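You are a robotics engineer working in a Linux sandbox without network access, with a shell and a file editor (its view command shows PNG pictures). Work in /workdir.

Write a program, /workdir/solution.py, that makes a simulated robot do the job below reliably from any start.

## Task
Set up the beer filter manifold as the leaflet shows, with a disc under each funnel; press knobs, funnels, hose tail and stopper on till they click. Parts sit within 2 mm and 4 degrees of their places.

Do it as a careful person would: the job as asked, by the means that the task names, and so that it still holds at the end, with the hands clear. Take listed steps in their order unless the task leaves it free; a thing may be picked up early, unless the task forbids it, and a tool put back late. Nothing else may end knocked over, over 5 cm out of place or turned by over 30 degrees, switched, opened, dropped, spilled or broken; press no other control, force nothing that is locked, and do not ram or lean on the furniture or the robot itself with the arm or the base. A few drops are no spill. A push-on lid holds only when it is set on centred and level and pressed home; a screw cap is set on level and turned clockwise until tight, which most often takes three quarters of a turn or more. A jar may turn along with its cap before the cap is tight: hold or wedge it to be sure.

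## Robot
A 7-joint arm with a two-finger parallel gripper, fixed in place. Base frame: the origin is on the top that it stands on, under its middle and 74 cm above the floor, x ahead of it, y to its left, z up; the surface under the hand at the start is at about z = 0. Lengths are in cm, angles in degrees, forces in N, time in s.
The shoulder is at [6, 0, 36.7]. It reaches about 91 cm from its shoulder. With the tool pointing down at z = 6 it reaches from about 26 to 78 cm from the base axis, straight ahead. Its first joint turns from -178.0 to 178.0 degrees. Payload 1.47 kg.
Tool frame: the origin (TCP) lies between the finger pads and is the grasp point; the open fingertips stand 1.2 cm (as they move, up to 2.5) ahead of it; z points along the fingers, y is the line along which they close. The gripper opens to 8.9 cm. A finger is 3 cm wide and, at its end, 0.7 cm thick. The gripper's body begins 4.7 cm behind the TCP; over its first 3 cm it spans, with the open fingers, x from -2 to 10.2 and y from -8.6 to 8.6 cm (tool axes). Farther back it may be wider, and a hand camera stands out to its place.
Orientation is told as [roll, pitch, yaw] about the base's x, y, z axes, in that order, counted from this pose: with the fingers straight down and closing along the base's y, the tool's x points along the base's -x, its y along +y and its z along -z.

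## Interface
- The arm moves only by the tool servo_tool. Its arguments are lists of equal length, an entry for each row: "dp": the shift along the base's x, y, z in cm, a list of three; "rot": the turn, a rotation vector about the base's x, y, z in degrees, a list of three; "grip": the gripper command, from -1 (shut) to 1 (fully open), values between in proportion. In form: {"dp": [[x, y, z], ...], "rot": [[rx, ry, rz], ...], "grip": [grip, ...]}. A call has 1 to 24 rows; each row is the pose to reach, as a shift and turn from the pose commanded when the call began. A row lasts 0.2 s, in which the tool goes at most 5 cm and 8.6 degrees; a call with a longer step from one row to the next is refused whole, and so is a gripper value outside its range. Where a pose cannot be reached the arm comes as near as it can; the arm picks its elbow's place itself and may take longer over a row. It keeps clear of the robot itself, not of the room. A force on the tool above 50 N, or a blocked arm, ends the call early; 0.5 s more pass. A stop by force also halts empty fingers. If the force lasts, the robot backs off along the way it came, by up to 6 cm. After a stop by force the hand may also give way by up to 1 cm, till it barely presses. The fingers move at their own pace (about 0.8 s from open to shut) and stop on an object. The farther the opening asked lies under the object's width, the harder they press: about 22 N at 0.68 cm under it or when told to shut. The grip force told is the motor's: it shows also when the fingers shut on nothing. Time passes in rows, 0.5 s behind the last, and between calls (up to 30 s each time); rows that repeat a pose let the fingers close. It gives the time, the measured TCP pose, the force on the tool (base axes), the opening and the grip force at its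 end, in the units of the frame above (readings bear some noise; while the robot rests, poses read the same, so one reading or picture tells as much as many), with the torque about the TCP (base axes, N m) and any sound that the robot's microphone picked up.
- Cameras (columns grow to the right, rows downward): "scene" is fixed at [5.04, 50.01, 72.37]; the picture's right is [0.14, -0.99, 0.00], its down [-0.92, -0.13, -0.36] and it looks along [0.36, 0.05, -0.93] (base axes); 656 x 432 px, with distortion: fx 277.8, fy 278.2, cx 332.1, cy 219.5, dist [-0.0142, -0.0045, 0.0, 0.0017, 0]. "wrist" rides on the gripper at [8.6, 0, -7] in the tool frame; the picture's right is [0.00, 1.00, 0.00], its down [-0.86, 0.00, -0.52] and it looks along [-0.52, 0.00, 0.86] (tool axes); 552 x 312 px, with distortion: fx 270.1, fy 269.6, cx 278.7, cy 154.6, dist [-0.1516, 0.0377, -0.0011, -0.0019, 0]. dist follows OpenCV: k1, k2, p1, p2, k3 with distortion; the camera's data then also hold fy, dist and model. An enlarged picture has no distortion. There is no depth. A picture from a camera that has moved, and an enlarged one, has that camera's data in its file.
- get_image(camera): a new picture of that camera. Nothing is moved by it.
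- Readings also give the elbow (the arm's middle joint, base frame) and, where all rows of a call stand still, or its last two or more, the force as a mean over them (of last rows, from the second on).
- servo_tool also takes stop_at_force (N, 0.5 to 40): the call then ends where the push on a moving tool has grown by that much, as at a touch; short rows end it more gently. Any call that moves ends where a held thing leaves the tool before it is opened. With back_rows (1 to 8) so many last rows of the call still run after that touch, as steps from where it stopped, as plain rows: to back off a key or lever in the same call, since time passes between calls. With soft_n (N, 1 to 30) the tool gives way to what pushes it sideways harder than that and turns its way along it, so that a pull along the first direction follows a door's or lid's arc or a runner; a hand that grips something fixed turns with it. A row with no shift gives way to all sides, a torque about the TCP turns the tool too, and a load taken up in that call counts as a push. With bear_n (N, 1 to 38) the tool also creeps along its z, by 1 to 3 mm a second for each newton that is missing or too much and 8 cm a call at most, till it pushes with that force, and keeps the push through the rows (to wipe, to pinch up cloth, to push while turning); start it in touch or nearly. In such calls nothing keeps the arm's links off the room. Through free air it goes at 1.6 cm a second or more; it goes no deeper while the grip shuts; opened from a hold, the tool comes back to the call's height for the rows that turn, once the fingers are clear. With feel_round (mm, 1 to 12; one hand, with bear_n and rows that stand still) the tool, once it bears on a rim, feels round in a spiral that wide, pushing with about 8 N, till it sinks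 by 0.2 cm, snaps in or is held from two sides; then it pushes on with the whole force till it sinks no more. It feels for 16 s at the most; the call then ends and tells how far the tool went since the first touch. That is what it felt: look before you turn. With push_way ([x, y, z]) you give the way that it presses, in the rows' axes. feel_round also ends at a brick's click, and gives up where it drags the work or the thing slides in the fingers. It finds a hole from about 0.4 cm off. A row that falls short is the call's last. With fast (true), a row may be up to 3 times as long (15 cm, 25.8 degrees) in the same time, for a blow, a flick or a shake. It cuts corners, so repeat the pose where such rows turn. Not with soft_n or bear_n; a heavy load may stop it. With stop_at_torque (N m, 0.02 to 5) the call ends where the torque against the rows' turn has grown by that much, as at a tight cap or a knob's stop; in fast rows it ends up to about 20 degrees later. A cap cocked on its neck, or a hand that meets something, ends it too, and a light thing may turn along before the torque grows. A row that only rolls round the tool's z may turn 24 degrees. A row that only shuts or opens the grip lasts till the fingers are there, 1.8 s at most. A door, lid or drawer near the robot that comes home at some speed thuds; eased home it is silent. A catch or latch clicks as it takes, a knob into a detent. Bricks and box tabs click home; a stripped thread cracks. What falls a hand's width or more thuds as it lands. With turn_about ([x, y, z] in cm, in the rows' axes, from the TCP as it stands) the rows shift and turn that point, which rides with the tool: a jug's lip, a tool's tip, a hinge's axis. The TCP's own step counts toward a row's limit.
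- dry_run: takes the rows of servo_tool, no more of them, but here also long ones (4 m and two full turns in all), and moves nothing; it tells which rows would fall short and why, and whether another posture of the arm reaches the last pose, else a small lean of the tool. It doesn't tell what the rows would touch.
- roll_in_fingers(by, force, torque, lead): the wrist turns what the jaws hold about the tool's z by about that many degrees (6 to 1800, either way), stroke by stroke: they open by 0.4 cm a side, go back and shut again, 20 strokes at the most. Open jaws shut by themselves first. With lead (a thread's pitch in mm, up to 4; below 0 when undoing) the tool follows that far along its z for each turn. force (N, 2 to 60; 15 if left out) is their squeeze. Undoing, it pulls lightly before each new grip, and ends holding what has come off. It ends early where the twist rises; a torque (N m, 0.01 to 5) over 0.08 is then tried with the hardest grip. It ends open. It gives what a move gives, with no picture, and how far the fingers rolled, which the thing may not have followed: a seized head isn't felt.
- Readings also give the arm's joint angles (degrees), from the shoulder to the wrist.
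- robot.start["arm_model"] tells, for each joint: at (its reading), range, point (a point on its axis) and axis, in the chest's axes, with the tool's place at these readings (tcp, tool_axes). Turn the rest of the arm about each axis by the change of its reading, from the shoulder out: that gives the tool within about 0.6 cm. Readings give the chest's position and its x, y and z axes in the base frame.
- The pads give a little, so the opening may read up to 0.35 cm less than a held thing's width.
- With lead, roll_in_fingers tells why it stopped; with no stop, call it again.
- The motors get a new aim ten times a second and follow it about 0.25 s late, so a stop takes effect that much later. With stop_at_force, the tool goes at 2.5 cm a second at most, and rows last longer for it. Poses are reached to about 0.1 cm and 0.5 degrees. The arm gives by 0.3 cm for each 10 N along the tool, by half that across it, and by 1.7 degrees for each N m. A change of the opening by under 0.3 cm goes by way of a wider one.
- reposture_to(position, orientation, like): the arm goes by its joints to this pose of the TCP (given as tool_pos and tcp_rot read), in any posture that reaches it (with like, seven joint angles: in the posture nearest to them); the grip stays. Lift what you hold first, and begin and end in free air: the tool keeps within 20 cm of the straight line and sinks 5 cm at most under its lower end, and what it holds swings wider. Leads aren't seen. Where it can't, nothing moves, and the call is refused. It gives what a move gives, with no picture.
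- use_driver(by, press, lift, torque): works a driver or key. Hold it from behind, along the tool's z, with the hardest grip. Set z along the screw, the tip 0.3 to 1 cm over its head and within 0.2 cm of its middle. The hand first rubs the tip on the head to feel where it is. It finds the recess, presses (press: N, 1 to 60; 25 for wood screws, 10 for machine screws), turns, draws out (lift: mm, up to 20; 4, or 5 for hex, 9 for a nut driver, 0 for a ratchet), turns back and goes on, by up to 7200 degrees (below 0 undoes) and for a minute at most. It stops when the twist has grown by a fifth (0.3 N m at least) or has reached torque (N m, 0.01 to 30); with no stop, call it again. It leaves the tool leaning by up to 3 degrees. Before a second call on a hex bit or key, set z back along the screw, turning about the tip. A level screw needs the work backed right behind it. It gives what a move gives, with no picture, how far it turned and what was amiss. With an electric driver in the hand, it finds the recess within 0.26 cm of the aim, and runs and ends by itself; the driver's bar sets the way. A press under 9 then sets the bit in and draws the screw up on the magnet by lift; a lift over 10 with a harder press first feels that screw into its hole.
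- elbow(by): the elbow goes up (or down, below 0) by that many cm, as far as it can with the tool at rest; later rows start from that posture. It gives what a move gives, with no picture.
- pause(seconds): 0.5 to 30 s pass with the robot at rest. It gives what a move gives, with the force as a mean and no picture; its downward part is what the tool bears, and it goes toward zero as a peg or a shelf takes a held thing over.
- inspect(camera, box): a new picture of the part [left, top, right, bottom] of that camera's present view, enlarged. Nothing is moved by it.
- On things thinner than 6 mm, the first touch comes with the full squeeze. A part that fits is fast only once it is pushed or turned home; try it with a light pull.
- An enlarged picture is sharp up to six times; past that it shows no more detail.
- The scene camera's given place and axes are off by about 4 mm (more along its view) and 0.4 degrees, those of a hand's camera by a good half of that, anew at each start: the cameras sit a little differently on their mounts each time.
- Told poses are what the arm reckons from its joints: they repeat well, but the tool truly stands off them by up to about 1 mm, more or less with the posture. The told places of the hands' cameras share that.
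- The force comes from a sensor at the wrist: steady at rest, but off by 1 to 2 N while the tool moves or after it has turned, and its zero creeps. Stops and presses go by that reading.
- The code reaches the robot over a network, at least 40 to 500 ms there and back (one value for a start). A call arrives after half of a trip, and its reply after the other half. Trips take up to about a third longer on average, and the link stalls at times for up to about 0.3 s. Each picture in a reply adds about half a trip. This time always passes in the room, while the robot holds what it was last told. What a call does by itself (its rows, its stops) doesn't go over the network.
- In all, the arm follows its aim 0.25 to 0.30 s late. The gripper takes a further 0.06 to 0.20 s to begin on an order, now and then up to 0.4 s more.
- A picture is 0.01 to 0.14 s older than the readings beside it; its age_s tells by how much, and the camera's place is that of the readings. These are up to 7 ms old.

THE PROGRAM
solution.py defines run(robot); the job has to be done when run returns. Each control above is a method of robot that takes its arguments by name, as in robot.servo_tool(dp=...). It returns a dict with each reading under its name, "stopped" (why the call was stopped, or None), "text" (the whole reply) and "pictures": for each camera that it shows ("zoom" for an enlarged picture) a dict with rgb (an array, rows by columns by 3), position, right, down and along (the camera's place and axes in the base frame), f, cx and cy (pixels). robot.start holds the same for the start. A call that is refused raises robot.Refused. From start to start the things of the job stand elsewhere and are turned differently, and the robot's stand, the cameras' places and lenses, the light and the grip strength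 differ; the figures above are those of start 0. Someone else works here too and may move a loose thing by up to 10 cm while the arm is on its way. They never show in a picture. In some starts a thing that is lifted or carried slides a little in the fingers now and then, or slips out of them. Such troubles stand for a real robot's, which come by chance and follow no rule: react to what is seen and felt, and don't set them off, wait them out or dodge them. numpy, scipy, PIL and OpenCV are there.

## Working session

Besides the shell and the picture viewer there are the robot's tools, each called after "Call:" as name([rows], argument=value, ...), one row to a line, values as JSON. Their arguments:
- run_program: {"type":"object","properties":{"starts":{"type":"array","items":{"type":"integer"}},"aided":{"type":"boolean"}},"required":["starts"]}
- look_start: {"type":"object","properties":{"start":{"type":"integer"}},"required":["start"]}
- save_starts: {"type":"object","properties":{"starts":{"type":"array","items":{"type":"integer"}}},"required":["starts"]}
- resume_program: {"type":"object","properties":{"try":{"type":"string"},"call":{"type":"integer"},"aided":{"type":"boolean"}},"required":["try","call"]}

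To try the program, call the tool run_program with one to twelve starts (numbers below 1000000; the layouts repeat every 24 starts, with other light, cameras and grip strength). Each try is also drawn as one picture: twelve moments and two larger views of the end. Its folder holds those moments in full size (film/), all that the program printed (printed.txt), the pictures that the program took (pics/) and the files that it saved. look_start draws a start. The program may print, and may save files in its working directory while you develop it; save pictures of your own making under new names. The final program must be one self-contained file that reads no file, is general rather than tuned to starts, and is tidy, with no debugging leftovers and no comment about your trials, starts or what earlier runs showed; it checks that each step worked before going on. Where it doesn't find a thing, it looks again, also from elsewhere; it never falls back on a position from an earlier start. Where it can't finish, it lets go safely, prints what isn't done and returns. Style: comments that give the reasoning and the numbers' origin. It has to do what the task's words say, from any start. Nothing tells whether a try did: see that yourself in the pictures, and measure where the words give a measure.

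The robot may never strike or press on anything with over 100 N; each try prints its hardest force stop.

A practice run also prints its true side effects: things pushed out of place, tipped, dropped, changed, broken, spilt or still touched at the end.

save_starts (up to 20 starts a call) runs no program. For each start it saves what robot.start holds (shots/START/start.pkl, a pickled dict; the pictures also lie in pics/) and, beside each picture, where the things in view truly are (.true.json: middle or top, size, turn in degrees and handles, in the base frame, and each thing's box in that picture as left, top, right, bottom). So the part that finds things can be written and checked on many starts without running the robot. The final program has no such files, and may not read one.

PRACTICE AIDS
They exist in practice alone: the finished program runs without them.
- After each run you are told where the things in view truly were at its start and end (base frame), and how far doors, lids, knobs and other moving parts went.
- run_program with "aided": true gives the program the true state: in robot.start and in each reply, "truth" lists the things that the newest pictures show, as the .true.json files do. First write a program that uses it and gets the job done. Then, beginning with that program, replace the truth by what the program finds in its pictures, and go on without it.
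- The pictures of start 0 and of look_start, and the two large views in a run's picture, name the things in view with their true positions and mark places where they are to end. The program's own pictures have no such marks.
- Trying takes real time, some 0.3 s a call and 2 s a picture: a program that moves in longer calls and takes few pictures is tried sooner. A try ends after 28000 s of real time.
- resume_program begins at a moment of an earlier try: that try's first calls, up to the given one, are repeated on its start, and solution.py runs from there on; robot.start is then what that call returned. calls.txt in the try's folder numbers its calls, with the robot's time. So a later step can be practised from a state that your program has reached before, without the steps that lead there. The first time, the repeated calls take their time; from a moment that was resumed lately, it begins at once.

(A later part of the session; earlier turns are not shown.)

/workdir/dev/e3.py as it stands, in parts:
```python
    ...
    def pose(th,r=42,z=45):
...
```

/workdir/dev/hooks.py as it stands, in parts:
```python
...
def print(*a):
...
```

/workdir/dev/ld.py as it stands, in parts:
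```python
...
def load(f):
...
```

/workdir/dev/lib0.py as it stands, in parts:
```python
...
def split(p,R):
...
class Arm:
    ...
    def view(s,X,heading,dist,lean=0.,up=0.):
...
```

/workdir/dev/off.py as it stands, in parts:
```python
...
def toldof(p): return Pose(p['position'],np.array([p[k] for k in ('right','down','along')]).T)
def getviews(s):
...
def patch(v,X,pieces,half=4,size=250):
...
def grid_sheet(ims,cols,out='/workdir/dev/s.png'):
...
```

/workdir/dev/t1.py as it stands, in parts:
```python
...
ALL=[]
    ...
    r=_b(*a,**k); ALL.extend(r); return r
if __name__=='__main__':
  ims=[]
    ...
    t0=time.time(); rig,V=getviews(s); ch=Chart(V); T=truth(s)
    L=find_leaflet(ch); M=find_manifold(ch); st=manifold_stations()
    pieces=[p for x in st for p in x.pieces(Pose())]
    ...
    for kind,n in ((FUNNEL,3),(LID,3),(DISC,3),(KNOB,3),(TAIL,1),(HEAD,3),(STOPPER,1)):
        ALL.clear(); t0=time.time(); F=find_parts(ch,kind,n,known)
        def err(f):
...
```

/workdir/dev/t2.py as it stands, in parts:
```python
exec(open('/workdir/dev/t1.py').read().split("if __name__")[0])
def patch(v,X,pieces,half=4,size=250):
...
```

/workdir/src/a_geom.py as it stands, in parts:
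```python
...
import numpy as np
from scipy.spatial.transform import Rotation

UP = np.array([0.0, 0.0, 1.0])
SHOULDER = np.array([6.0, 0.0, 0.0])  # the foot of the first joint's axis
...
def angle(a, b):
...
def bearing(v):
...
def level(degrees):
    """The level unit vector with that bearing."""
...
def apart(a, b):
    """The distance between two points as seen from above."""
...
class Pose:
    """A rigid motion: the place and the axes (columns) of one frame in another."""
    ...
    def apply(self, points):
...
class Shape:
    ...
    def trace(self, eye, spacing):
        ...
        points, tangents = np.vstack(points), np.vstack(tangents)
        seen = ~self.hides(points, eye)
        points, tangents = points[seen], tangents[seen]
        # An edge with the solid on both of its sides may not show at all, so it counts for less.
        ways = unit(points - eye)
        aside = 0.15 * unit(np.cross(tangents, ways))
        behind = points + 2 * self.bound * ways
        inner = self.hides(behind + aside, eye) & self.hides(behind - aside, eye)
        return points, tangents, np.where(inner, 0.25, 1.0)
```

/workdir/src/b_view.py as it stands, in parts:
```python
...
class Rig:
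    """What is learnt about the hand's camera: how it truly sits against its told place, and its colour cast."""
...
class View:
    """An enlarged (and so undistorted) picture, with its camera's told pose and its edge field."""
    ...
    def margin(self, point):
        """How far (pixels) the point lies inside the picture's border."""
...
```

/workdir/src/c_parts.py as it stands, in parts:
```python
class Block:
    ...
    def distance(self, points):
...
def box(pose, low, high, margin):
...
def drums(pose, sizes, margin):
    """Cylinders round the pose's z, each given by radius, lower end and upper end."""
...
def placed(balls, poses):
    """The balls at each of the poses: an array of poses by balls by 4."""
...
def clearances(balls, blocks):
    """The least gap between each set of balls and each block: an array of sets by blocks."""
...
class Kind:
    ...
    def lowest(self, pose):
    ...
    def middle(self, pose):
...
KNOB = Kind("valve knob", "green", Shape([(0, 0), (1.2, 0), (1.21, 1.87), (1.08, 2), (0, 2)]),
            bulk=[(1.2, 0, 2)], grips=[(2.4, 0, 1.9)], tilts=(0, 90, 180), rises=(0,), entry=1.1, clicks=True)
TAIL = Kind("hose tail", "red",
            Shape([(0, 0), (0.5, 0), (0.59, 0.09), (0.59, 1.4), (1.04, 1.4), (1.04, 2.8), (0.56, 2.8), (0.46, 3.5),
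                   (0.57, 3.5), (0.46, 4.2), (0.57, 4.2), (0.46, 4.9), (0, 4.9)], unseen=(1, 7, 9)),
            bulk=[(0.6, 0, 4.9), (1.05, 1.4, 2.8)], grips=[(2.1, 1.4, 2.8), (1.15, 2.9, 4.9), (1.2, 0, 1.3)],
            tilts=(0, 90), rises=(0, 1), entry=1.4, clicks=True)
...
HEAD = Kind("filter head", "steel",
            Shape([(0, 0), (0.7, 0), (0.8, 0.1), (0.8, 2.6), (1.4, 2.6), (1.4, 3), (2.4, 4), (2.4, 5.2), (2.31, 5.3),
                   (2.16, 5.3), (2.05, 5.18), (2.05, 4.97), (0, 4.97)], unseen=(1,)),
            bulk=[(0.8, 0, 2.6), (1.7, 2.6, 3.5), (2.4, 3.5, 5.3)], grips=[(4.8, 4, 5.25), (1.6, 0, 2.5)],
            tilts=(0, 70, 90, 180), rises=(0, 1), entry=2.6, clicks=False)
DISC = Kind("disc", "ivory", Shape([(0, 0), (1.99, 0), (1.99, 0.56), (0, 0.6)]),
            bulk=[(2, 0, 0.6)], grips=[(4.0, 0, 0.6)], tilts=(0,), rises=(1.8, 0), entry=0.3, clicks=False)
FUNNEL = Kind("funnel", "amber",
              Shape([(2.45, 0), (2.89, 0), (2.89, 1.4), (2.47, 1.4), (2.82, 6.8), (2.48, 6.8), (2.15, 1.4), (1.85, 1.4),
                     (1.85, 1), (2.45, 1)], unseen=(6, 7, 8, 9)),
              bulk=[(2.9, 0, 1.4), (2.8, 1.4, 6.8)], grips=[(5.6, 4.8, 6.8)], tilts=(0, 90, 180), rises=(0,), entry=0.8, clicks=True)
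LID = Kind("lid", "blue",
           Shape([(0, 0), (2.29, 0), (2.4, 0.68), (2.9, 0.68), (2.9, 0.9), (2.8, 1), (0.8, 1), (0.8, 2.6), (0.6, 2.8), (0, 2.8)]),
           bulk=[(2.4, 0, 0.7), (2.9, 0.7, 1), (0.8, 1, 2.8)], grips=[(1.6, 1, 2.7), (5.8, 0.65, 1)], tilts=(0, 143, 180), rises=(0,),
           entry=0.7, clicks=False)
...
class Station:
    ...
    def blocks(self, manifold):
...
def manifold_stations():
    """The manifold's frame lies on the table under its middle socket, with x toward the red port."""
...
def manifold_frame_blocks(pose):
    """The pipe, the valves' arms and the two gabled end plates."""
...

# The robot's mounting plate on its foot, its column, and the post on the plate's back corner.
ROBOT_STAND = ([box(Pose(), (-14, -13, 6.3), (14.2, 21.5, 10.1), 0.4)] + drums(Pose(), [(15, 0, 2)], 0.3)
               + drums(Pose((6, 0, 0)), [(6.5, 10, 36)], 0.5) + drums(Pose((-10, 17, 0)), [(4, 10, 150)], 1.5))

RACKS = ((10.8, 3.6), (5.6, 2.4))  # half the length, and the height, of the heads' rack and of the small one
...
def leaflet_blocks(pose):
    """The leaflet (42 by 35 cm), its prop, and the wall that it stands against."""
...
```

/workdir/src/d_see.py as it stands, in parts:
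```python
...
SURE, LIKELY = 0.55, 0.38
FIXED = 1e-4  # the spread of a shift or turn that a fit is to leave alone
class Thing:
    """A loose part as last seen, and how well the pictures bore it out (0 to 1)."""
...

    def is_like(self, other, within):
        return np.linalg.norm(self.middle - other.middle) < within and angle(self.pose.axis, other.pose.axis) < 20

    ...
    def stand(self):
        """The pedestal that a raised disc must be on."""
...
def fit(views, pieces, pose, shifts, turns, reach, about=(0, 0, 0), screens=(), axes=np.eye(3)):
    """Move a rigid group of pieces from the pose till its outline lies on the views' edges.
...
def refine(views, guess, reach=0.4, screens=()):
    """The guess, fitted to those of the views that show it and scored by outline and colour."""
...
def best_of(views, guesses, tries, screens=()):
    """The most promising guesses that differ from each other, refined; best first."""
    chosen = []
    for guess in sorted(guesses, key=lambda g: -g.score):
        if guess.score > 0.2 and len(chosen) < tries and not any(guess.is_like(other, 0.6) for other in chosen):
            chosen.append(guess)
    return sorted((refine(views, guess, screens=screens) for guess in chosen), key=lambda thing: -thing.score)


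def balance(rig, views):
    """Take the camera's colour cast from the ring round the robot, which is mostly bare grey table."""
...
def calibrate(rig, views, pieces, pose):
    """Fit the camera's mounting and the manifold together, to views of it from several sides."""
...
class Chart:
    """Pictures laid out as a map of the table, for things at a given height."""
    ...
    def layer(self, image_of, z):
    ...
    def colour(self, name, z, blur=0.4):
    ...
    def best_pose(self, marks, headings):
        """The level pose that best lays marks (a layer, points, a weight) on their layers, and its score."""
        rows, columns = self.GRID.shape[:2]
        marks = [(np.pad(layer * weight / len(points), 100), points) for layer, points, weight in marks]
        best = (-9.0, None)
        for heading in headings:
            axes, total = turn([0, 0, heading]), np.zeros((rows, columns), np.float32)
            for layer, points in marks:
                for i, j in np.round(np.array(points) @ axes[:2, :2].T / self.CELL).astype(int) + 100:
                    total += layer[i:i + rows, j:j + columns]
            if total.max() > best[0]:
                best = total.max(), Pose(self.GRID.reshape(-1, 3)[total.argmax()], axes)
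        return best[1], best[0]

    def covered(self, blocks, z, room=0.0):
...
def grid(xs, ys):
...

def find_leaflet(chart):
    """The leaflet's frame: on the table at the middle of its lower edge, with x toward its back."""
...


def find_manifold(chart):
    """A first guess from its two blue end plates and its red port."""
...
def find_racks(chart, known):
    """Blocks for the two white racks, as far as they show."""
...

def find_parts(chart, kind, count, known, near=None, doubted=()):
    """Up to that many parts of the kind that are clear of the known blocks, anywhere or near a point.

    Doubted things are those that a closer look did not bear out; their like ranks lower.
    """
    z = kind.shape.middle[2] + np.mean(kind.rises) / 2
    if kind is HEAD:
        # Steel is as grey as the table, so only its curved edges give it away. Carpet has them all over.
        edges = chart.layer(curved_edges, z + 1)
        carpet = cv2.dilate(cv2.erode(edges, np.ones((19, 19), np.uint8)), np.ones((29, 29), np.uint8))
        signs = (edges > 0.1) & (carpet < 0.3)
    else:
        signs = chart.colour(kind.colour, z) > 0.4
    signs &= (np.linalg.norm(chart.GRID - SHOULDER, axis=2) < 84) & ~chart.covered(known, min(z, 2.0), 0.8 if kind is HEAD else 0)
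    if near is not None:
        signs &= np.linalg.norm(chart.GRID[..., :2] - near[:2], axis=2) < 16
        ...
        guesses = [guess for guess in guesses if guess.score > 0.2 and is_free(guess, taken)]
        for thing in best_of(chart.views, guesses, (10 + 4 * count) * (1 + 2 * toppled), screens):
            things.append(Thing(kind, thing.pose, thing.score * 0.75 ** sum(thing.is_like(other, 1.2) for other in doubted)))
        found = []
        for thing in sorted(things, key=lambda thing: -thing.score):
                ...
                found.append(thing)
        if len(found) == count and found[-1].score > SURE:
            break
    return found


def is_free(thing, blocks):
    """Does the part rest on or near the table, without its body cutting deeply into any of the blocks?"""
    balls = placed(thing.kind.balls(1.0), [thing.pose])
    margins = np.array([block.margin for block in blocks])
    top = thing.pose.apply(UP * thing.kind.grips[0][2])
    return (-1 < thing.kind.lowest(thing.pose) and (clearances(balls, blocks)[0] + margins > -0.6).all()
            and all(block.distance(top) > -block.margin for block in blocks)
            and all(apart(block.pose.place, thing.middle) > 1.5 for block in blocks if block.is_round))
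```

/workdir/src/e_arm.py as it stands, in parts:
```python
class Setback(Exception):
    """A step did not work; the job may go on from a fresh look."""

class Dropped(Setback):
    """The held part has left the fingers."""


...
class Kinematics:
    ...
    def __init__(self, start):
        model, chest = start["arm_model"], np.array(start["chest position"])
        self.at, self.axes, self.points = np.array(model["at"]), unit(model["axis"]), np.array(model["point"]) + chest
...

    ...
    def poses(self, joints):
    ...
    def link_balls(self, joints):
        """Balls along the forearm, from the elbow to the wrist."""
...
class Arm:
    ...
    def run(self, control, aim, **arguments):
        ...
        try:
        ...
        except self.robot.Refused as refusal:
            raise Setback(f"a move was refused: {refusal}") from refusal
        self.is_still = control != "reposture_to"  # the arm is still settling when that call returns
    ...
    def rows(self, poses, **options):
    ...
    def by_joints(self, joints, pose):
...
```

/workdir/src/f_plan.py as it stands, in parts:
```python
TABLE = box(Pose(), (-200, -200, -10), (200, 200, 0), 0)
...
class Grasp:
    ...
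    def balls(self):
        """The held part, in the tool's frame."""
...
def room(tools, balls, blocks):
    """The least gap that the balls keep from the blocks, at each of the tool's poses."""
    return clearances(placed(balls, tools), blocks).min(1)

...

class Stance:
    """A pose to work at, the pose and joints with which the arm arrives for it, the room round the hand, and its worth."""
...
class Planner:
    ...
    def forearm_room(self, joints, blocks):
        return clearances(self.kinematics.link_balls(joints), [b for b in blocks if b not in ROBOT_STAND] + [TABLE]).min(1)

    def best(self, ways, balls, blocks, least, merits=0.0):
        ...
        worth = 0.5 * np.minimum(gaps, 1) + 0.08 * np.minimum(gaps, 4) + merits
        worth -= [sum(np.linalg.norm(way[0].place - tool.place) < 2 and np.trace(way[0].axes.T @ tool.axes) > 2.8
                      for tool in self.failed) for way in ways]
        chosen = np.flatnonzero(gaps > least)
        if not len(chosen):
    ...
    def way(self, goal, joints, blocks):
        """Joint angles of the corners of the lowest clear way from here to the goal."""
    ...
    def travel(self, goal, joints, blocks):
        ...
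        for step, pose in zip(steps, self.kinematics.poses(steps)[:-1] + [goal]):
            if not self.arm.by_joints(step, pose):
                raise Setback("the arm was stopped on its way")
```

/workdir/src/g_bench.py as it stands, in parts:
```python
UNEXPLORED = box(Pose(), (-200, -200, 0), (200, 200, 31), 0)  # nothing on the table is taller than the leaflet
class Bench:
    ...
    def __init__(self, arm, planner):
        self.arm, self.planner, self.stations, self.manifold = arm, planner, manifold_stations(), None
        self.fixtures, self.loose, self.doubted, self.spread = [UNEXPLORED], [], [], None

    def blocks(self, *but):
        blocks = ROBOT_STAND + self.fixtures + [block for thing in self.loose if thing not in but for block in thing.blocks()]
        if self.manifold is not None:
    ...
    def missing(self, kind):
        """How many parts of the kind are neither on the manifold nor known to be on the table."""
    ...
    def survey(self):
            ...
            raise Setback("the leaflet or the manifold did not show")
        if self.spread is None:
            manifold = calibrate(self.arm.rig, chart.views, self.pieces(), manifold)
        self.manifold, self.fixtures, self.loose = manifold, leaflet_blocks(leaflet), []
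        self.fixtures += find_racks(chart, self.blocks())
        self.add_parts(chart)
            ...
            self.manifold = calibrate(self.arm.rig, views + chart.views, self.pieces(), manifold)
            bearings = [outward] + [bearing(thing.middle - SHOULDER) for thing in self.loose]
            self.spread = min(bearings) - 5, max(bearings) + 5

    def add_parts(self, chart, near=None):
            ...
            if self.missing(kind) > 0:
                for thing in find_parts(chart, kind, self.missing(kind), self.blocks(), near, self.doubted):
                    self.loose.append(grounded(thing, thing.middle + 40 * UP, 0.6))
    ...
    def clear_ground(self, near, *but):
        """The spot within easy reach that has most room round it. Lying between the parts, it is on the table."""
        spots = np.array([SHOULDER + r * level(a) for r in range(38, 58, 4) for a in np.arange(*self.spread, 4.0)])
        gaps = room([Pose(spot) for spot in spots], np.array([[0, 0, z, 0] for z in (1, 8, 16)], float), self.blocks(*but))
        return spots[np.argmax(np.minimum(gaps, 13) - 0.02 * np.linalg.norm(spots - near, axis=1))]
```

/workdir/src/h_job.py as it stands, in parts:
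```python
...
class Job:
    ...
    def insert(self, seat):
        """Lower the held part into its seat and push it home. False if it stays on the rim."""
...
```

```bash
cd /workdir; python - <<'E'
def sub(f,*pairs):
    s=open(f).read()
    for a,b in pairs:
        assert s.count(a)==1,(f,a,s.count(a)); s=s.replace(a,b)
    open(f,'w').write(s)
open('dev/sub.py','w').write('''def sub(f,*pairs):
    f='/workdir/src/'+f if '/' not in f else f
    s=open(f).read()
    for a,b in pairs:
        assert s.count(a)==1,(f,a,s.count(a)); s=s.replace(a,b)
    open(f,'w').write(s)
''')
sub('src/c_parts.py',
('''# The robot's mounting plate on its foot, its column, and the post on the plate's back corner.
ROBOT_STAND = ([box(Pose(), (-14, -13, 6.3), (14.2, 21.5, 10.1), 0.4)] + drums(Pose(), [(15, 0, 2)], 0.3)
               + drums(Pose((6, 0, 0)), [(6.5, 10, 36)], 0.5) + drums(Pose((-10, 17, 0)), [(4, 10, 150)], 1.5))
''','''# The robot's mounting plate on its foot, and its column; then the post on the plate's back corner.
ROBOT_STAND = ([box(Pose(), (-14, -13, 6.3), (14.2, 21.5, 10.1), 0.4)] + drums(Pose(), [(15, 0, 2)], 0.3)
               + drums(Pose(SHOULDER), [(6.5, 10, 36)], 0.5))
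POST = drums(Pose((-10, 17, 0)), [(2.5, 10, 150)], 0.5)
'''))
sub('src/d_see.py',
('''        marks = [(np.pad(layer * weight / len(points), 100), points) for layer, points, weight in marks]''',
 '''        marks = [(np.pad(layer * weight / len(points), 200), points) for layer, points, weight in marks]'''),
('''.astype(int) + 100:''','''.astype(int) + 200:'''),
('''def find_leaflet(chart):''','''def find_table(chart):
    """A box round the table's top, which measures 85 by 130 cm and lies square to the robot, from its long edges."""
    grey, x, y = np.log(chart.layer(lambda view: view.rgb[..., 1], 0) + 10), 42.5, 65
    ends, sides = (cv2.dilate(np.minimum(np.abs(cv2.blur(np.gradient(grey, axis=axis), size)), 0.1), np.ones((3, 3), np.uint8))
                   for axis, size in ((0, (15, 1)), (1, (1, 15))))
    marks = [(ends, grid([-x, x], np.linspace(-y, y, 30)), 1.0), (sides, grid(np.linspace(-x, x, 20), [-y, y]), 1.0)]
    return box(chart.best_pose(marks, [0])[0], (-x, -y, -30), (x, y, 30), 0)


def find_leaflet(chart):'''),
('''def find_parts(chart, kind, count, known, near=None, doubted=()):
    """Up to that many parts of the kind that are clear of the known blocks, anywhere or near a point.

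    Doubted things are those that a closer look did not bear out; their like ranks lower.
    """''','''def find_parts(chart, kind, count, table, known, near=None, doubted=()):
    """Up to that many parts of the kind that are clear of the known blocks, anywhere on the table or near a point.

    Doubted things are those that a closer look did not bear out; their like ranks lower.
    """'''),
('''        # Steel is as grey as the table, so only its curved edges give it away. Carpet has them all over.
        edges = chart.layer(curved_edges, z + 1)
        carpet = cv2.dilate(cv2.erode(edges, np.ones((19, 19), np.uint8)), np.ones((29, 29), np.uint8))
        signs = (edges > 0.1) & (carpet < 0.3)
    else:
        signs = chart.colour(kind.colour, z) > 0.4
    signs &= (np.linalg.norm(chart.GRID - SHOULDER, axis=2) < 84) & ~chart.covered(known, min(z, 2.0), 0.8 if kind is HEAD else 0)
''','''        # Steel is as grey as the table, so only its curved edges give it away.
        signs = chart.layer(curved_edges, z + 1) > 0.1
    else:
        signs = chart.colour(kind.colour, z) > 0.4
    signs &= chart.covered([table], 0, -2) & ~chart.covered(known, min(z, 2.0), 0.8 if kind is HEAD else 0)
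'''),
('''            things.append(Thing(kind, thing.pose, thing.score * 0.75 ** sum(thing.is_like(other, 1.2) for other in doubted)))
''','''            # The table's own edge, and the floor beyond it, lend their lines to anything near them.
            doubts = sum(thing.is_like(other, 1.2) for other in doubted) + (table.distance(thing.middle) > -7)
            things.append(Thing(kind, thing.pose, thing.score * 0.75 ** doubts))
'''),
('''        if len(found) == count and found[-1].score > SURE:
            break''','''        if len(found) == count and found[-1].score > SURE and near is None:
            break'''))
E
sed -i 's/F=find_parts(ch,kind,n,known)/F=find_parts(ch,kind,n,TB,known)/; s/    L=find_leaflet(ch);/    TB=find_table(ch); print(TB.pose.place[:2],end=" "); L=find_leaflet(ch);/' dev/t1.py
(OMP_NUM_THREADS=1 python dev/t1.py 0 1 2 3 4 5 > dev/o1.txt 2>&1 & OMP_NUM_THREADS=1 python dev/t1.py 6 7 8 9 10 11 > dev/o2.txt 2>&1; wait); cat dev/o1.txt dev/o2.txt | sed 's/ racks.*//'
```

```text
[26.4 22.8] 0 leaf [44.8 21.6] -1.5 man [0.1 0. ] [-0.13 -0.1 ] 0.2 0.74
 | nnel 0.91 0.90 0.88 (0.16) 1s | lid 0.94 0.94 0.93 (0.13) 1s | disc 0.99 0.99 0.99 (0.04) 1s | knob 0.87 0.86 0.85 (0.00) 0s | tail 0.78 (0.00) 0s | head 0.84 0.78 0.70 (0.32) 3s | pper 0.82 (0.29) 2s
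[30.8 12.8] 1 leaf [51.6 10.4] 1.5 man [-0.  -0.2] [ 0.21 -0.04] 0.5 0.76
 | nnel 0.94 0.94 0.94 (0.05) 1s | lid 0.96 0.96 0.95 (0.12) 0s | disc 0.99 0.99 0.99 (0.04) 1s | knob 0.91 0.87 0.85 (0.00) 0s | tail 0.86 (0.00) 0s | head 0.85 0.81 0.67 (0.27) 3s | pper 0.85 (0.26) 2s
[30.8 13.2] 2 leaf [52.8 13.2] 0.0 man [ 0.6 -0.1] [0.26 0.08] -0.5 0.72
 | nnel 0.92 0.91 0.88 (0.06) 1s | lid 0.97 0.96 0.96 (0.02) 1s | disc 0.99 0.99 0.99 (0.03) 1s | knob 0.91 0.91 0.83 (0.00) 0s | tail 0.83 (0.00) 0s | head 0.77 0.73 0.67 (0.36) 3s | pper 0.89 (0.31) 1s
[ 31.2 -17.2] 3 leaf [ 52.  -16.8] -1.5 man [0.2 0.2] [ 0.08 -0.01] -0.3 0.66
 | nnel 0.92 0.90 0.86 (0.01) 1s | lid 0.96 0.96 0.95 (0.04) 1s | disc 1.00 0.99 0.99 (0.01) 1s | knob 0.90 0.85 0.85 (0.00) 0s | tail 0.74 (0.00) 0s | head 0.72 0.71 0.62t75 (0.54) 32s | pper 0.80 (0.36) 1s
[31.2 13.2] 4 leaf [51.6 14.4] -3.0 man [ 0.2 -0.1] [0.14 0.1 ] -0.1 0.68
 | nnel 0.90 0.87 0.86 (0.04) 1s | lid 0.94 0.94 0.94 (0.01) 1s | disc 0.99 0.99 0.98 (0.00) 1s | knob 0.89 0.87 0.86 (0.00) 0s | tail 0.82 (0.00) 0s | head 0.72 0.68 0.66t70 (0.51) 28s | pper 0.84 (0.34) 1s
[30.8  2.8] 5 leaf [52.4  0.8] -1.5 man [ 0.3 -0.2] [ 0.23 -0.15] -0.3 0.72
 | nnel 0.93 0.90 0.88 (0.18) 1s | lid 0.96 0.96 0.96 (0.00) 1s | disc 1.00 0.99 0.99 (0.01) 1s | knob 0.92 0.91 0.90 (0.00) 0s | tail 0.83 (0.00) 0s | head 0.80 0.73 0.72 (0.54) 3s | pper 0.88 (0.30) 1s
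[26.8  8. ] 6 leaf [46.8  6.8] -1.5 man [ 0.4 -0.3] [ 0.22 -0.07] 0.2 0.73
 | nnel 0.92 0.85 0.79 (0.00) 1s | lid 0.96 0.96 0.95 (0.02) 1s | disc 1.00 0.99 0.99 (0.01) 1s | knob 0.90 0.89 0.84 (0.00) 1s | tail 0.57t87 (0.09) 1s | head 0.79 0.78 0.70 (0.36) 3s | pper 0.88 (0.33) 2s
[30.8 12.8] 7 leaf [52.8 12.8] -1.5 man [ 0.4 -0. ] [ 0.27 -0.15] -0.1 0.73
 | nnel 0.93 0.92 0.90 (0.18) 1s | lid 0.97 0.96 0.95 (0.00) 1s | disc 0.99 0.99 0.99 (0.02) 1s | knob 0.93 0.89 0.89 (0.00) 1s | tail 0.59t89 (0.05) 1s | head 0.83 0.82 0.73 (0.21) 3s | pper 0.88 (0.20) 2s
[30.8  2.8] 8 leaf [52.4  3.2] 0.0 man [ 0. -0.] [-0.12  0.13] 0.2 0.77
 | nnel 0.93 0.92 0.91 (0.01) 1s | lid 0.96 0.95 0.92 (0.01) 1s | disc 0.99 0.99 0.99 (0.01) 1s | knob 0.93 0.92 0.90 (0.00) 0s | tail 0.82 (0.00) 0s | head 0.80 0.74 0.71 (0.48) 3s | pper 0.85 (0.30) 2s
[31.2 12.8] 9 leaf [52.8 13.2] -1.5 man [0.7 0. ] [ 0.21 -0.12] 0.2 0.71
 | nnel 0.92 0.91 0.87 (0.01) 1s | lid 0.95 0.95 0.95 (0.00) 1s | disc 0.99 0.99 0.99 (0.01) 1s | knob 0.91 0.89 0.89 (0.00) 0s | tail 0.85 (0.00) 0s | head 0.82 0.82 0.76 (0.32) 3s | pper 0.87 (0.48) 2s
[30.4  2.8] 10 leaf [52.   3.2] 0.0 man [ 0.3 -0.1] [0.03 0.1 ] 0.6 0.72
 | nnel 0.91 0.91 0.89 (0.00) 1s | lid 0.97 0.96 0.96 (0.00) 1s | disc 1.00 1.00 0.99 (0.00) 1s | knob 0.92 0.92 0.87 (0.00) 0s | tail 0.92 (0.00) 0s | head 0.83 0.76 0.75 (0.42) 3s | pper 0.90 (0.30) 2s
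[30.8 12.8] 11 leaf [52.4 12.8] -1.5 man [ 0.1 -0.1] [ 0.18 -0.27] -0.3 0.75
 | nnel 0.93 0.93 0.91 (0.00) 1s | lid 0.96 0.94 0.93 (0.12) 1s | disc 0.99 0.99 0.99 (0.01) 1s | knob 0.91 0.90 0.88 (0.00) 0s | tail 0.79 (0.00) 0s | head 0.80 0.77 0.76 (0.37) 3s | pper 0.90 (0.39) 2s
```

```bash
cd /workdir; cat > dev/t13.py <<'E'
exec(open('/workdir/dev/t1.py').read().split("if __name__")[0])
def survey_views(run,first):
    P=[load(f) for f in sorted(glob.glob(f'/workdir/runs/{run}/pics/*_zoom.png'))]
    # the sweeps are runs of 20 pictures from z about 50
    idx=[i for i,p in enumerate(P) if p['position'][2]>48 and abs(apart(p['position'],SHOULDER)-41)<2]
    groups=[];g=[]
    for i in idx:
        if g and (i!=g[-1]+1 or len(g)==20): groups.append(g); g=[]
        g.append(i)
    groups.append(g); return [[P[i] for i in g] for g in groups if len(g)==20]
ims=[]
def go(tag,V,rig,filled=None,n=3):
    ch=Chart(V); TB=find_table(ch); L=find_leaflet(ch); M=find_manifold(ch); st=manifold_stations()
    if filled:
        for x,f in zip(st,filled): x.filled=f
    pieces=[p for x in st for p in x.pieces(Pose())]
    M2,sc=fit(V,pieces,M,[1,1,FIXED],[FIXED,FIXED,2],0.8); M2=calibrate(rig,V,pieces,M2)
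    known=ROBOT_STAND+leaflet_blocks(L)+manifold_frame_blocks(M2)+[b for x in st for b in x.blocks(M2)]
    known+=find_racks(ch,known)
    for kind,k in ((FUNNEL,3),(LID,3),(DISC,3))+(() if filled else ((KNOB,3),(TAIL,1))):
        for f in find_parts(ch,kind,k,TB,known): known+=f.blocks()+f.stand()
    ALL.clear(); t0=time.time(); F=find_parts(ch,HEAD,n,TB,known); out=[]
    for a in sorted(ALL,key=lambda a:-a.score):
        if is_free(a,known) and all(apart(a.middle,o.middle)>2.5 for o in out) and len(out)<n+2: out.append(a)
    print(tag,[(f.middle.round(0).tolist(),round(f.tilt),round(f.score,2)) for f in F][-1:],[(a.middle.round(0).tolist(),round(a.tilt),round(a.score,2)) for a in out[n-1:]],round(time.time()-t0),flush=True)
    for a in out[n-1:]:
        v=max(V,key=lambda v:v.margin(a.middle)); ims.append(patch(v,a.middle,[(HEAD.shape,a.pose)],6,200))
if __name__=='__main__':
  if sys.argv[1]=='a':
    for i,P in enumerate(survey_views('016_start3',0)):
        rig=Rig(); V=[View(p,toldof(p),rig) for p in P]; balance(rig,V)
        go(i,V,rig,*(([1,1,1,1,1,1,1,0],1) if i else ()))
    grid_sheet(ims,6)
  else:
    for s in (3,4,5,8):
        rig,V=getviews(s); go(s,V,rig)
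    grid_sheet(ims,6,'/workdir/dev/s2.png')
E
(OMP_NUM_THREADS=1 python dev/t13.py a > dev/o1.txt 2>&1 & OMP_NUM_THREADS=1 python dev/t13.py b > dev/o2.txt 2>&1; wait); cat dev/o1.txt dev/o2.txt | sed 's/np.float64//g'; python -c "
import cv2,numpy as np
cv2.imwrite('dev/s.png',np.vstack([cv2.imread('dev/s.png'),cv2.imread('dev/s2.png')]))"
```

```text
0 [([23.0, -41.0, 2.0], 75, (0.6))] [([23.0, -41.0, 2.0], 75, (0.6)), ([49.0, 1.0, 2.0], 84, (0.54)), ([67.0, 44.0, 2.0], 70, (0.54))] 37
1 [([33.0, -45.0, 2.0], 97, (0.52))] [([67.0, 44.0, 2.0], 70, (0.54)), ([33.0, -45.0, 2.0], 97, (0.52)), ([29.0, -39.0, 3.0], 90, (0.45))] 27
2 [([32.0, -56.0, 3.0], 0, (0.57))] [([32.0, -56.0, 3.0], 0, (0.57)), ([55.0, 29.0, 2.0], 0, (0.28)), ([41.0, 12.0, 3.0], 1, (0.24))] 2
3 [([33.0, -53.0, 2.0], 97, (0.53))] [([-9.0, 31.0, 2.0], 91, (0.57)), ([67.0, 44.0, 2.0], 70, (0.54)), ([33.0, -53.0, 2.0], 97, (0.53))] 30
4 [([32.0, -56.0, 3.0], 0, (0.59))] [([32.0, -56.0, 3.0], 0, (0.59)), ([25.0, -43.0, 2.0], 0, (0.28)), ([41.0, 12.0, 3.0], 1, (0.25))] 2
3 [([23.0, -41.0, 2.0], 76, (0.62))] [([23.0, -41.0, 2.0], 76, (0.62)), ([27.0, -73.0, 2.0], 68, (0.53)), ([68.0, 44.0, 2.0], 70, (0.52))] 36
4 [([27.0, -13.0, 2.0], 70, (0.65))] [([27.0, -13.0, 2.0], 70, (0.65)), ([26.0, -29.0, 2.0], 89, (0.51)), ([34.0, -2.0, 1.0], 80, (0.49))] 28
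5 [([16.0, -52.0, 3.0], 0, (0.72))] [([16.0, -52.0, 3.0], 0, (0.72)), ([55.0, 42.0, 3.0], 0, (0.54)), ([17.0, -38.0, 2.0], 0, (0.43))] 3
8 [([28.0, -6.0, 3.0], 0, (0.71))] [([28.0, -6.0, 3.0], 0, (0.71)), ([35.0, 53.0, 4.0], 0, (0.48)), ([45.0, 35.0, 2.0], 0, (0.18))] 3
```

View /workdir/dev/s.png

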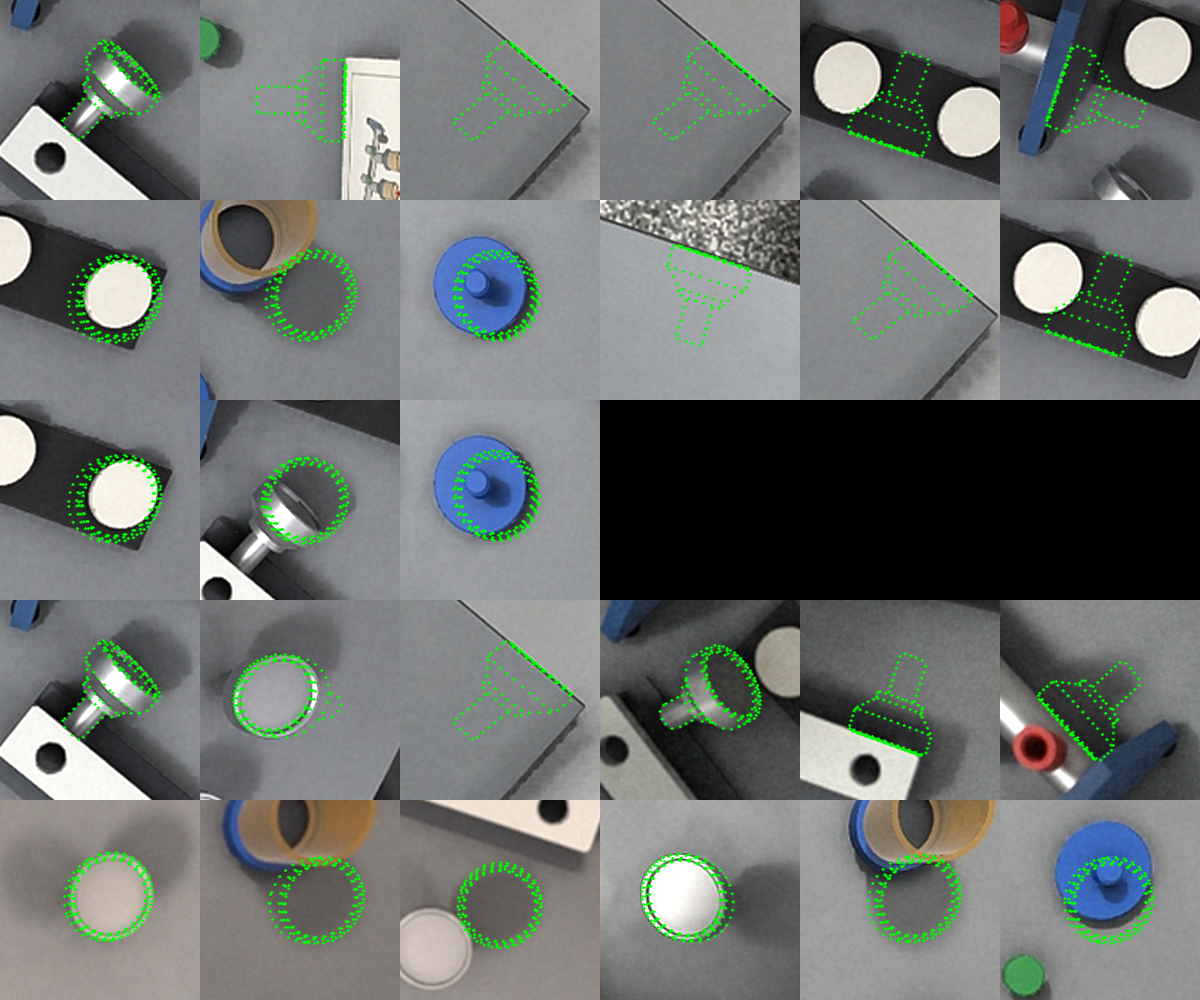

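```bash
cd /workdir; python - <<'E'
import sys; sys.path.insert(0,'dev'); from sub import sub
sub('a_geom.py',
('''        return points, tangents, np.where(inner, 0.25, 1.0)''','''        # Rims that fall on one line share its weight, or any straight edge would pass for all of them.
        gaps = cdist(ways, ways) * np.linalg.norm(eye - self.middle) / spacing
        crowd = np.exp(-0.5 * (gaps / 0.6) ** 2).sum(1) / 1.5  # 1 for a point of a lone line
        return points, tangents, np.where(inner, 0.25, 1.0) / np.maximum(crowd, 1)'''),
('''from scipy.spatial.transform''','''from scipy.spatial.distance import cdist
from scipy.spatial.transform'''))
s=open('dev/t13.py').read()
s=s.replace("        for f in find_parts(ch,kind,k,TB,known): known+=f.blocks()+f.stand()","        F=find_parts(ch,kind,k,TB,known)\n        if len(F)<k: print('missing',kind.name,[(b.pose.place.round(0),b.half) for b in known if b.margin==0.25])\n        for f in F: known+=f.blocks()+f.stand()")
open('dev/t13.py','w').write(s)
E
(OMP_NUM_THREADS=1 python dev/t13.py a > dev/o1.txt 2>&1 & OMP_NUM_THREADS=1 python dev/t13.py b > dev/o2.txt 2>&1; wait); cat dev/o1.txt dev/o2.txt | sed 's/np.float64//g'
```

```text
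0 [([23.0, -41.0, 2.0], 75, (0.61))] [([23.0, -41.0, 2.0], 75, (0.61)), ([32.0, -56.0, 3.0], 0, (0.48)), ([19.0, -71.0, 3.0], 180, (0.46))] 26
1 [([23.0, -41.0, 2.0], 75, (0.59))] [([23.0, -41.0, 2.0], 75, (0.59)), ([32.0, -56.0, 4.0], 0, (0.5)), ([33.0, -45.0, 2.0], 97, (0.36))] 22
2 [([23.0, -41.0, 2.0], 75, (0.59))] [([23.0, -41.0, 2.0], 75, (0.59)), ([32.0, -56.0, 3.0], 0, (0.53)), ([33.0, -45.0, 2.0], 97, (0.36))] 20
3 [([23.0, -41.0, 2.0], 75, (0.6))] [([23.0, -41.0, 2.0], 75, (0.6)), ([29.0, -17.0, 2.0], 180, (0.36)), ([33.0, -53.0, 2.0], 97, (0.36))] 21
4 [([23.0, -41.0, 2.0], 76, (0.6))] [([23.0, -41.0, 2.0], 76, (0.6)), ([32.0, -56.0, 3.0], 0, (0.53)), ([26.0, -43.0, 2.0], 180, (0.35))] 21
3 [([33.0, -56.0, 4.0], 0, (0.5))] [([33.0, -56.0, 4.0], 0, (0.5)), ([19.0, -71.0, 3.0], 180, (0.42)), ([23.0, -41.0, 2.0], 93, (0.41))] 25
4 [([10.0, -25.0, 3.0], 0, (0.66))] [([10.0, -25.0, 3.0], 0, (0.66)), ([13.0, -28.0, 3.0], 180, (0.4)), ([30.0, 29.0, 3.0], 90, (0.37))] 22
5 [([16.0, -52.0, 3.0], 0, (0.72))] [([16.0, -52.0, 3.0], 0, (0.72)), ([55.0, 42.0, 3.0], 0, (0.5)), ([17.0, -38.0, 3.0], 0, (0.4))] 2
8 [([28.0, -6.0, 3.0], 0, (0.66))] [([28.0, -6.0, 3.0], 0, (0.66)), ([35.0, 53.0, 3.0], 0, (0.46)), ([24.0, -22.0, 4.0], 0, (0.22))] 2
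```

```bash
cd /workdir; cat > dev/t14.py <<'E'
exec(open('/workdir/dev/t13.py').read().split("\nif __name__")[0])
_bb=best_of
def best_of(views,guesses,tries,screens=()):
    if guesses and guesses[0].kind is HEAD and guesses[0].tilt>5:
        G=sorted(guesses,key=lambda g:-g.score); print(len(G),'guesses; cut',tries)
        for i,g in enumerate(G):
            if apart(g.middle,T)<2.5 and i<400:
                r=refine(views,g,screens=screens); print('  ',i,g.middle.round(1),round(g.tilt),round(bearing(g.pose.axis)),round(g.score,2),'->',r.middle.round(1),round(r.tilt),round(bearing(r.pose.axis)),round(r.score,2))
        print('scores',[round(float(G[i].score),2) for i in (0,20,60,120) if i<len(G)])
    return _bb(views,guesses,tries,screens)
s=int(sys.argv[1]); T={3:(23,-41),4:(27,-13)}[s]
rig,V=getviews(s); go(s,V,rig)
E
(OMP_NUM_THREADS=1 python dev/t14.py 3 > dev/o1.txt 2>&1 & OMP_NUM_THREADS=1 python dev/t14.py 4 > dev/o2.txt 2>&1; wait); cat dev/o1.txt dev/o2.txt | sed 's/np.float64//g' | cut -c1-200
```

```text
1182 guesses; cut 66
   2 [ 22.7 -41.7   1.8] 70 -15 0.44 -> [ 22.7 -41.7   1.8] 75 -19 0.35
   3 [ 23.  -41.3   1.8] 70 -30 0.44 -> [ 22.8 -41.4   2. ] 75 -25 0.63
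   5 [ 22.7 -41.7   1.8] 70 -15 0.39 -> [ 22.7 -41.7   1.8] 75 -19 0.36
   6 [ 23.  -41.3   1.8] 70 -30 0.38 -> [ 22.8 -41.4   1.9] 75 -25 0.63
   12 [ 23.  -41.5   2.4] 90 -30 0.36 -> [ 22.8 -41.3   2.4] 93 -26 0.41
   15 [ 23.  -41.7   2.4] 90 -15 0.36 -> [ 22.7 -41.7   2.2] 91 -15 0.31
   19 [ 23.4 -41.3   1.8] 70 165 0.35 -> [ 23.4 -41.    2.5] 75 160 0.28
   30 [ 22.7 -41.    2.4] 90 -15 0.33 -> [ 22.8 -41.4   2.2] 92 -25 0.41
   34 [ 21.9 -42.2   2.4] 90 60 0.33 -> [ 21.9 -42.    2.5] 84 57 0.21
   36 [ 23.2 -41.7   2.4] 90 -30 0.32 -> [ 23.5 -41.7   2.2] 86 -26 0.22
   44 [ 22.7 -41.7   1.8] 70 -15 0.32 -> [ 22.7 -41.7   1.8] 75 -19 0.35
   54 [ 21.9 -42.4   1.8] 70 60 0.31 -> [ 21.9 -42.3   1.4] 72 60 0.22
   59 [ 22.7 -41.5   1.8] 70 -30 0.31 -> [ 22.8 -41.4   1.9] 75 -25 0.63
   63 [ 22.7 -42.6   1.8] 70 165 0.3 -> [ 22.7 -42.6   0.8] 74 169 0.22
   97 [ 23.6 -41.3   2.4] 90 -45 0.29 -> [ 23.7 -41.2   2. ] 88 -48 0.18
   100 [ 22.7 -41.7   2.4] 90 -15 0.29 -> [ 22.7 -41.7   2.3] 90 -16 0.31
   102 [ 23.8 -41.3   1.8] 70 -45 0.28 -> [ 23.9 -41.2   1. ] 75 -48 0.23
   106 [ 22.  -41.9   2.4] 90 60 0.28 -> [ 22.1 -41.9   2.8] 92 60 0.18
   108 [ 22.1 -41.9   2.4] 90 60 0.28 -> [ 22.2 -41.8   2.6] 93 60 0.17
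   111 [ 22.3 -41.3   2.4] 90 -30 0.28 -> [ 22.8 -41.4   2. ] 76 -25 0.63
   155 [ 21.6 -41.5   2.4] 90 45 0.27 -> [ 21.8 -41.5   2.4] 93 48 0.22
   173 [ 22.3 -41.5   1.8] 70 60 0.27 -> [ 22.3 -41.5   2.3] 63 58 0.17
   199 [ 22.7 -42.6   1.8] 70 -15 0.26 -> [ 22.3 -42.6   2. ] 75 -18 0.24
   213 [ 22.7 -41.3   2.4] 90 -30 0.26 -> [ 22.8 -41.3   2.4] 93 -26 0.41
   252 [ 22.7 -42.2   2.4] 90 0 0.26 -> [ 22.9 -42.2   2.2] 88 -2 0.17
   257 [ 22.7 -41.7   2.4] 90 -15 0.25 -> [ 22.7 -41.7   2.3] 90 -16 0.31
   260 [ 21.4 -42.2   1.8] 70 45 0.25 -> [ 21.5 -42.2   1.8] 67 46 0.18
   321 [ 23.8 -40.2   1.8] 70 150 0.25 -> [ 23.8 -40.    2.5] 75 151 0.17
   333 [ 23.  -40.6   2.4] 90 -45 0.24 -> [ 23.  -40.5   2.3] 82 -48 0.19
scores [0.55, 0.35, 0.3, 0.28]
3 [([33.0, -56.0, 4.0], 0, (0.5))] [([33.0, -56.0, 4.0], 0, (0.5)), ([19.0, -71.0, 3.0], 180, (0.42)), ([23.0, -41.0, 2.0], 93, (0.41))] 26
960 guesses; cut 66
   0 [ 27.2 -13.3   1.8] 70 -15 0.57 -> [ 27.3 -13.3   2. ] 70 -10 0.68
   1 [ 27.6 -13.5   2.4] 90 -15 0.48 -> [ 27.7 -13.5   2.7] 89 -13 0.3
   2 [ 27.2 -13.5   1.8] 70 0 0.46 -> [ 27.3 -13.3   2. ] 70 -10 0.69
   3 [ 27.2 -13.5   1.8] 70 -15 0.43 -> [ 27.3 -13.3   2. ] 70 -10 0.68
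   4 [ 27.2 -13.5   1.8] 70 0 0.43 -> [ 27.3 -13.3   2. ] 70 -10 0.69
   5 [ 27.6 -13.5   2.4] 90 -15 0.4 -> [ 27.7 -13.5   2.7] 89 -13 0.3
   15 [ 27.6 -13.    2.4] 90 0 0.34 -> [ 27.7 -13.1   2.6] 86 -1 0.29
   23 [ 28.7 -13.7   2.6] 180 0 0.32 -> [ 29.  -13.6   2.8] 180 161 0.19
   29 [ 27.6 -12.6   1.8] 70 -30 0.31 -> [ 27.3 -13.1   2. ] 71 -14 0.52
   31 [ 27.8 -12.4   1.8] 70 -45 0.31 -> [ 27.9 -12.5   1.6] 71 -41 0.21
   38 [ 26.1 -14.8   1.8] 70 180 0.31 -> [ 26.4 -14.9   2.6] 75 178 0.25
   53 [ 26.5 -13.5   2.4] 90 0 0.3 -> [ 26.6 -13.5   2.1] 84 0 0.24
   56 [ 27.6 -12.2   2.4] 90 90 0.3 -> [ 27.8 -12.5   3. ] 98 99 0.17
   59 [ 27.6 -11.9   1.8] 70 75 0.29 -> [ 27.3 -11.8   1.4] 71 80 0.17
   73 [ 27.6 -14.    1.8] 70 15 0.29 -> [ 27.7 -14.    2.4] 76 14 0.2
   110 [ 27.6 -14.1   1.8] 70 15 0.27 -> [ 27.4 -14.1   1.6] 66 1 0.37
   115 [ 27.6 -13.3   2.4] 90 0 0.27 -> [ 27.7 -13.2   2.5] 89 -4 0.31
   125 [ 27.  -11.1   1.8] 70 60 0.27 -> [ 26.9 -10.9   1.7] 72 61 0.15
   131 [ 28.3 -13.3   2.6] 180 0 0.27 -> [ 28.2 -13.3   2.4] 180 -126 0.22
   163 [ 26.7 -11.5   2.4] 90 75 0.26 -> [ 26.7 -11.6   2.5] 91 76 0.18
   209 [ 26.5 -13.7   1.8] 70 180 0.25 -> [ 26.5 -14.    2.6] 75 179 0.24
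   232 [ 27.  -14.    1.8] 70 -30 0.25 -> [ 27.1 -14.    1.9] 74 -30 0.21
   267 [ 26.3 -13.7   2.4] 90 -15 0.24 -> [ 26.3 -14.1   2.6] 90 -4 0.18
   284 [ 26.7 -10.8   1.8] 70 60 0.24 -> [ 26.8 -10.9   1.5] 72 59 0.14
   340 [ 27.6 -13.5   2.4] 90 -30 0.24 -> [ 27.7 -13.6   2.9] 88 -18 0.3
   362 [ 27.4 -11.9   1.8] 70 90 0.23 -> [ 27.3 -11.8   1.4] 71 83 0.12
   367 [ 26.5 -14.6   2.4] 90 165 0.23 -> [ 26.4 -14.7   2.1] 98 171 0.23
scores [0.57, 0.32, 0.29, 0.27]
4 [([10.0, -25.0, 3.0], 0, (0.66))] [([10.0, -25.0, 3.0], 0, (0.66)), ([13.0, -28.0, 3.0], 180, (0.4)), ([30.0, 29.0, 3.0], 90, (0.37))] 25
```

```bash
cd /workdir; python - <<'E'
import sys; sys.path.insert(0,'dev'); from sub import sub
sub('d_see.py',
('''    def is_like(self, other, within):
        return np.linalg.norm(self.middle - other.middle) < within and angle(self.pose.axis, other.pose.axis) < 20''',
'''    def is_like(self, other, within, degrees=20):
        return np.linalg.norm(self.middle - other.middle) < within and angle(self.pose.axis, other.pose.axis) < degrees'''),
('''guess.is_like(other, 0.6) for other in chosen''','''guess.is_like(other, 0.6, 10) for other in chosen'''),
('''(10 + 4 * count) * (1 + 2 * toppled)''','''(10 + 4 * count) * (1 + toppled)'''),
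('''    balls = placed(thing.kind.balls(1.0), [thing.pose])
    margins = np.array([block.margin for block in blocks])
    top = thing.pose.apply(UP * thing.kind.grips[0][2])
    return (-1 < thing.kind.lowest(thing.pose) and (clearances(balls, blocks)[0] + margins > -0.6).all()
''','''    # A stem may stand in a rack's hole, but not in another part.
    body, whole = (clearances(placed(thing.kind.balls(least), [thing.pose]), blocks)[0] for least in (1.0, 0.0))
    gaps = np.where([block.is_round for block in blocks], whole, body) + [block.margin for block in blocks]
    top = thing.pose.apply(UP * thing.kind.grips[0][2])
    return (-1 < thing.kind.lowest(thing.pose) and (gaps > -0.6).all()
'''))
sub('e_arm.py',
('''class Dropped(Setback):''','''class Refusal(Setback):
    """The robot would not make a move."""


class Dropped(Setback):'''),
('''raise Setback(f"a move was refused''','''raise Refusal(f"a move was refused'''))
sub('f_plan.py',
('''        return clearances(self.kinematics.link_balls(joints), [b for b in blocks if b not in ROBOT_STAND] + [TABLE]).min(1)''',
 '''        return room_of(self.kinematics.link_balls(joints), [block for block in blocks if block not in ROBOT_STAND] + [TABLE])'''.replace('room_of(','clearances(')+'.min(1)'),
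('''        worth -= [sum(np.linalg.norm(way[0].place - tool.place) < 2 and np.trace(way[0].axes.T @ tool.axes) > 2.8
                      for tool in self.failed) for way in ways]
''','''        worth -= [sum(is_near(way[0], tool) or is_near(way[-1], tool) for tool in self.failed) for way in ways]
'''),
('''class Stance:''','''def is_near(a, b):
    return np.linalg.norm(a.place - b.place) < 2 and np.trace(a.axes.T @ b.axes) > 2.8  # turned by under 26 degrees


class Stance:'''),
('''            if not self.arm.by_joints(step, pose):
                raise Setback("the arm was stopped on its way")''','''            try:
                arrived = self.arm.by_joints(step, pose)
            except Refusal:
                # It found no way past itself. On the same way in rows, it picks its elbow's place anew.
                arrived = self.arm.rows(self.kinematics.poses(np.linspace(self.arm.joints, step, 72))[1:-1] + [pose])
            if not arrived:
                self.failed.append(goal)
                raise Setback("the arm was stopped on its way")'''))
sub('g_bench.py',
('''        self.fixtures, self.loose, self.doubted, self.spread = [UNEXPLORED], [], [], None''',
 '''        self.fixtures, self.loose, self.doubted, self.table = [UNEXPLORED], [], [], None'''),
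('''        blocks = ROBOT_STAND + self.fixtures''','''        blocks = ROBOT_STAND + POST + self.fixtures'''),
('''        if self.spread is None:
            manifold = calibrate(self.arm.rig, chart.views, self.pieces(), manifold)
        self.manifold, self.fixtures, self.loose = manifold, leaflet_blocks(leaflet), []
''','''        if not self.is_calibrated:
            manifold = calibrate(self.arm.rig, chart.views, self.pieces(), manifold)
        self.manifold, self.table, self.fixtures, self.loose = manifold, find_table(chart), leaflet_blocks(leaflet), []
'''),
('''        if self.spread is None:
            # Close''','''        if not self.is_calibrated:
            # Close'''),
('''            bearings = [outward] + [bearing(thing.middle - SHOULDER) for thing in self.loose]
            self.spread = min(bearings) - 5, max(bearings) + 5
''','''            self.is_calibrated = True
'''),
('''self.doubted, self.table = [UNEXPLORED], [], [], None''','''self.doubted, self.table, self.is_calibrated = [UNEXPLORED], [], [], None, False'''),
('''self.missing(kind), self.blocks(), near''','''self.missing(kind), self.table, self.blocks(), near'''),
('''        """The spot within easy reach that has most room round it. Lying between the parts, it is on the table."""
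        spots = np.array([SHOULDER + r * level(a) for r in range(38, 58, 4) for a in np.arange(*self.spread, 4.0)])
''','''        """The spot within easy reach, and well in from the table's edge, that has most room round it."""
        spots = np.array([SHOULDER + r * level(a) for r in range(38, 58, 4) for a in range(-100, 101, 4)])
        spots = spots[self.table.distance(spots) < -13]
'''))
E
grep -n "forearm_room" -A1 src/f_plan.py | head -5
```

```text
90:    def forearm_room(self, joints, blocks):
91-        return clearances(self.kinematics.link_balls(joints), [block for block in blocks if block not in ROBOT_STAND] + [TABLE]).min(1)
--
108:        worth[~reached | ~also | (self.forearm_room(deepest, blocks) < 0.5) | (np.abs(deepest - joints).max(1) > 40)] = -np.inf
109-        i = worth.argmax()
```

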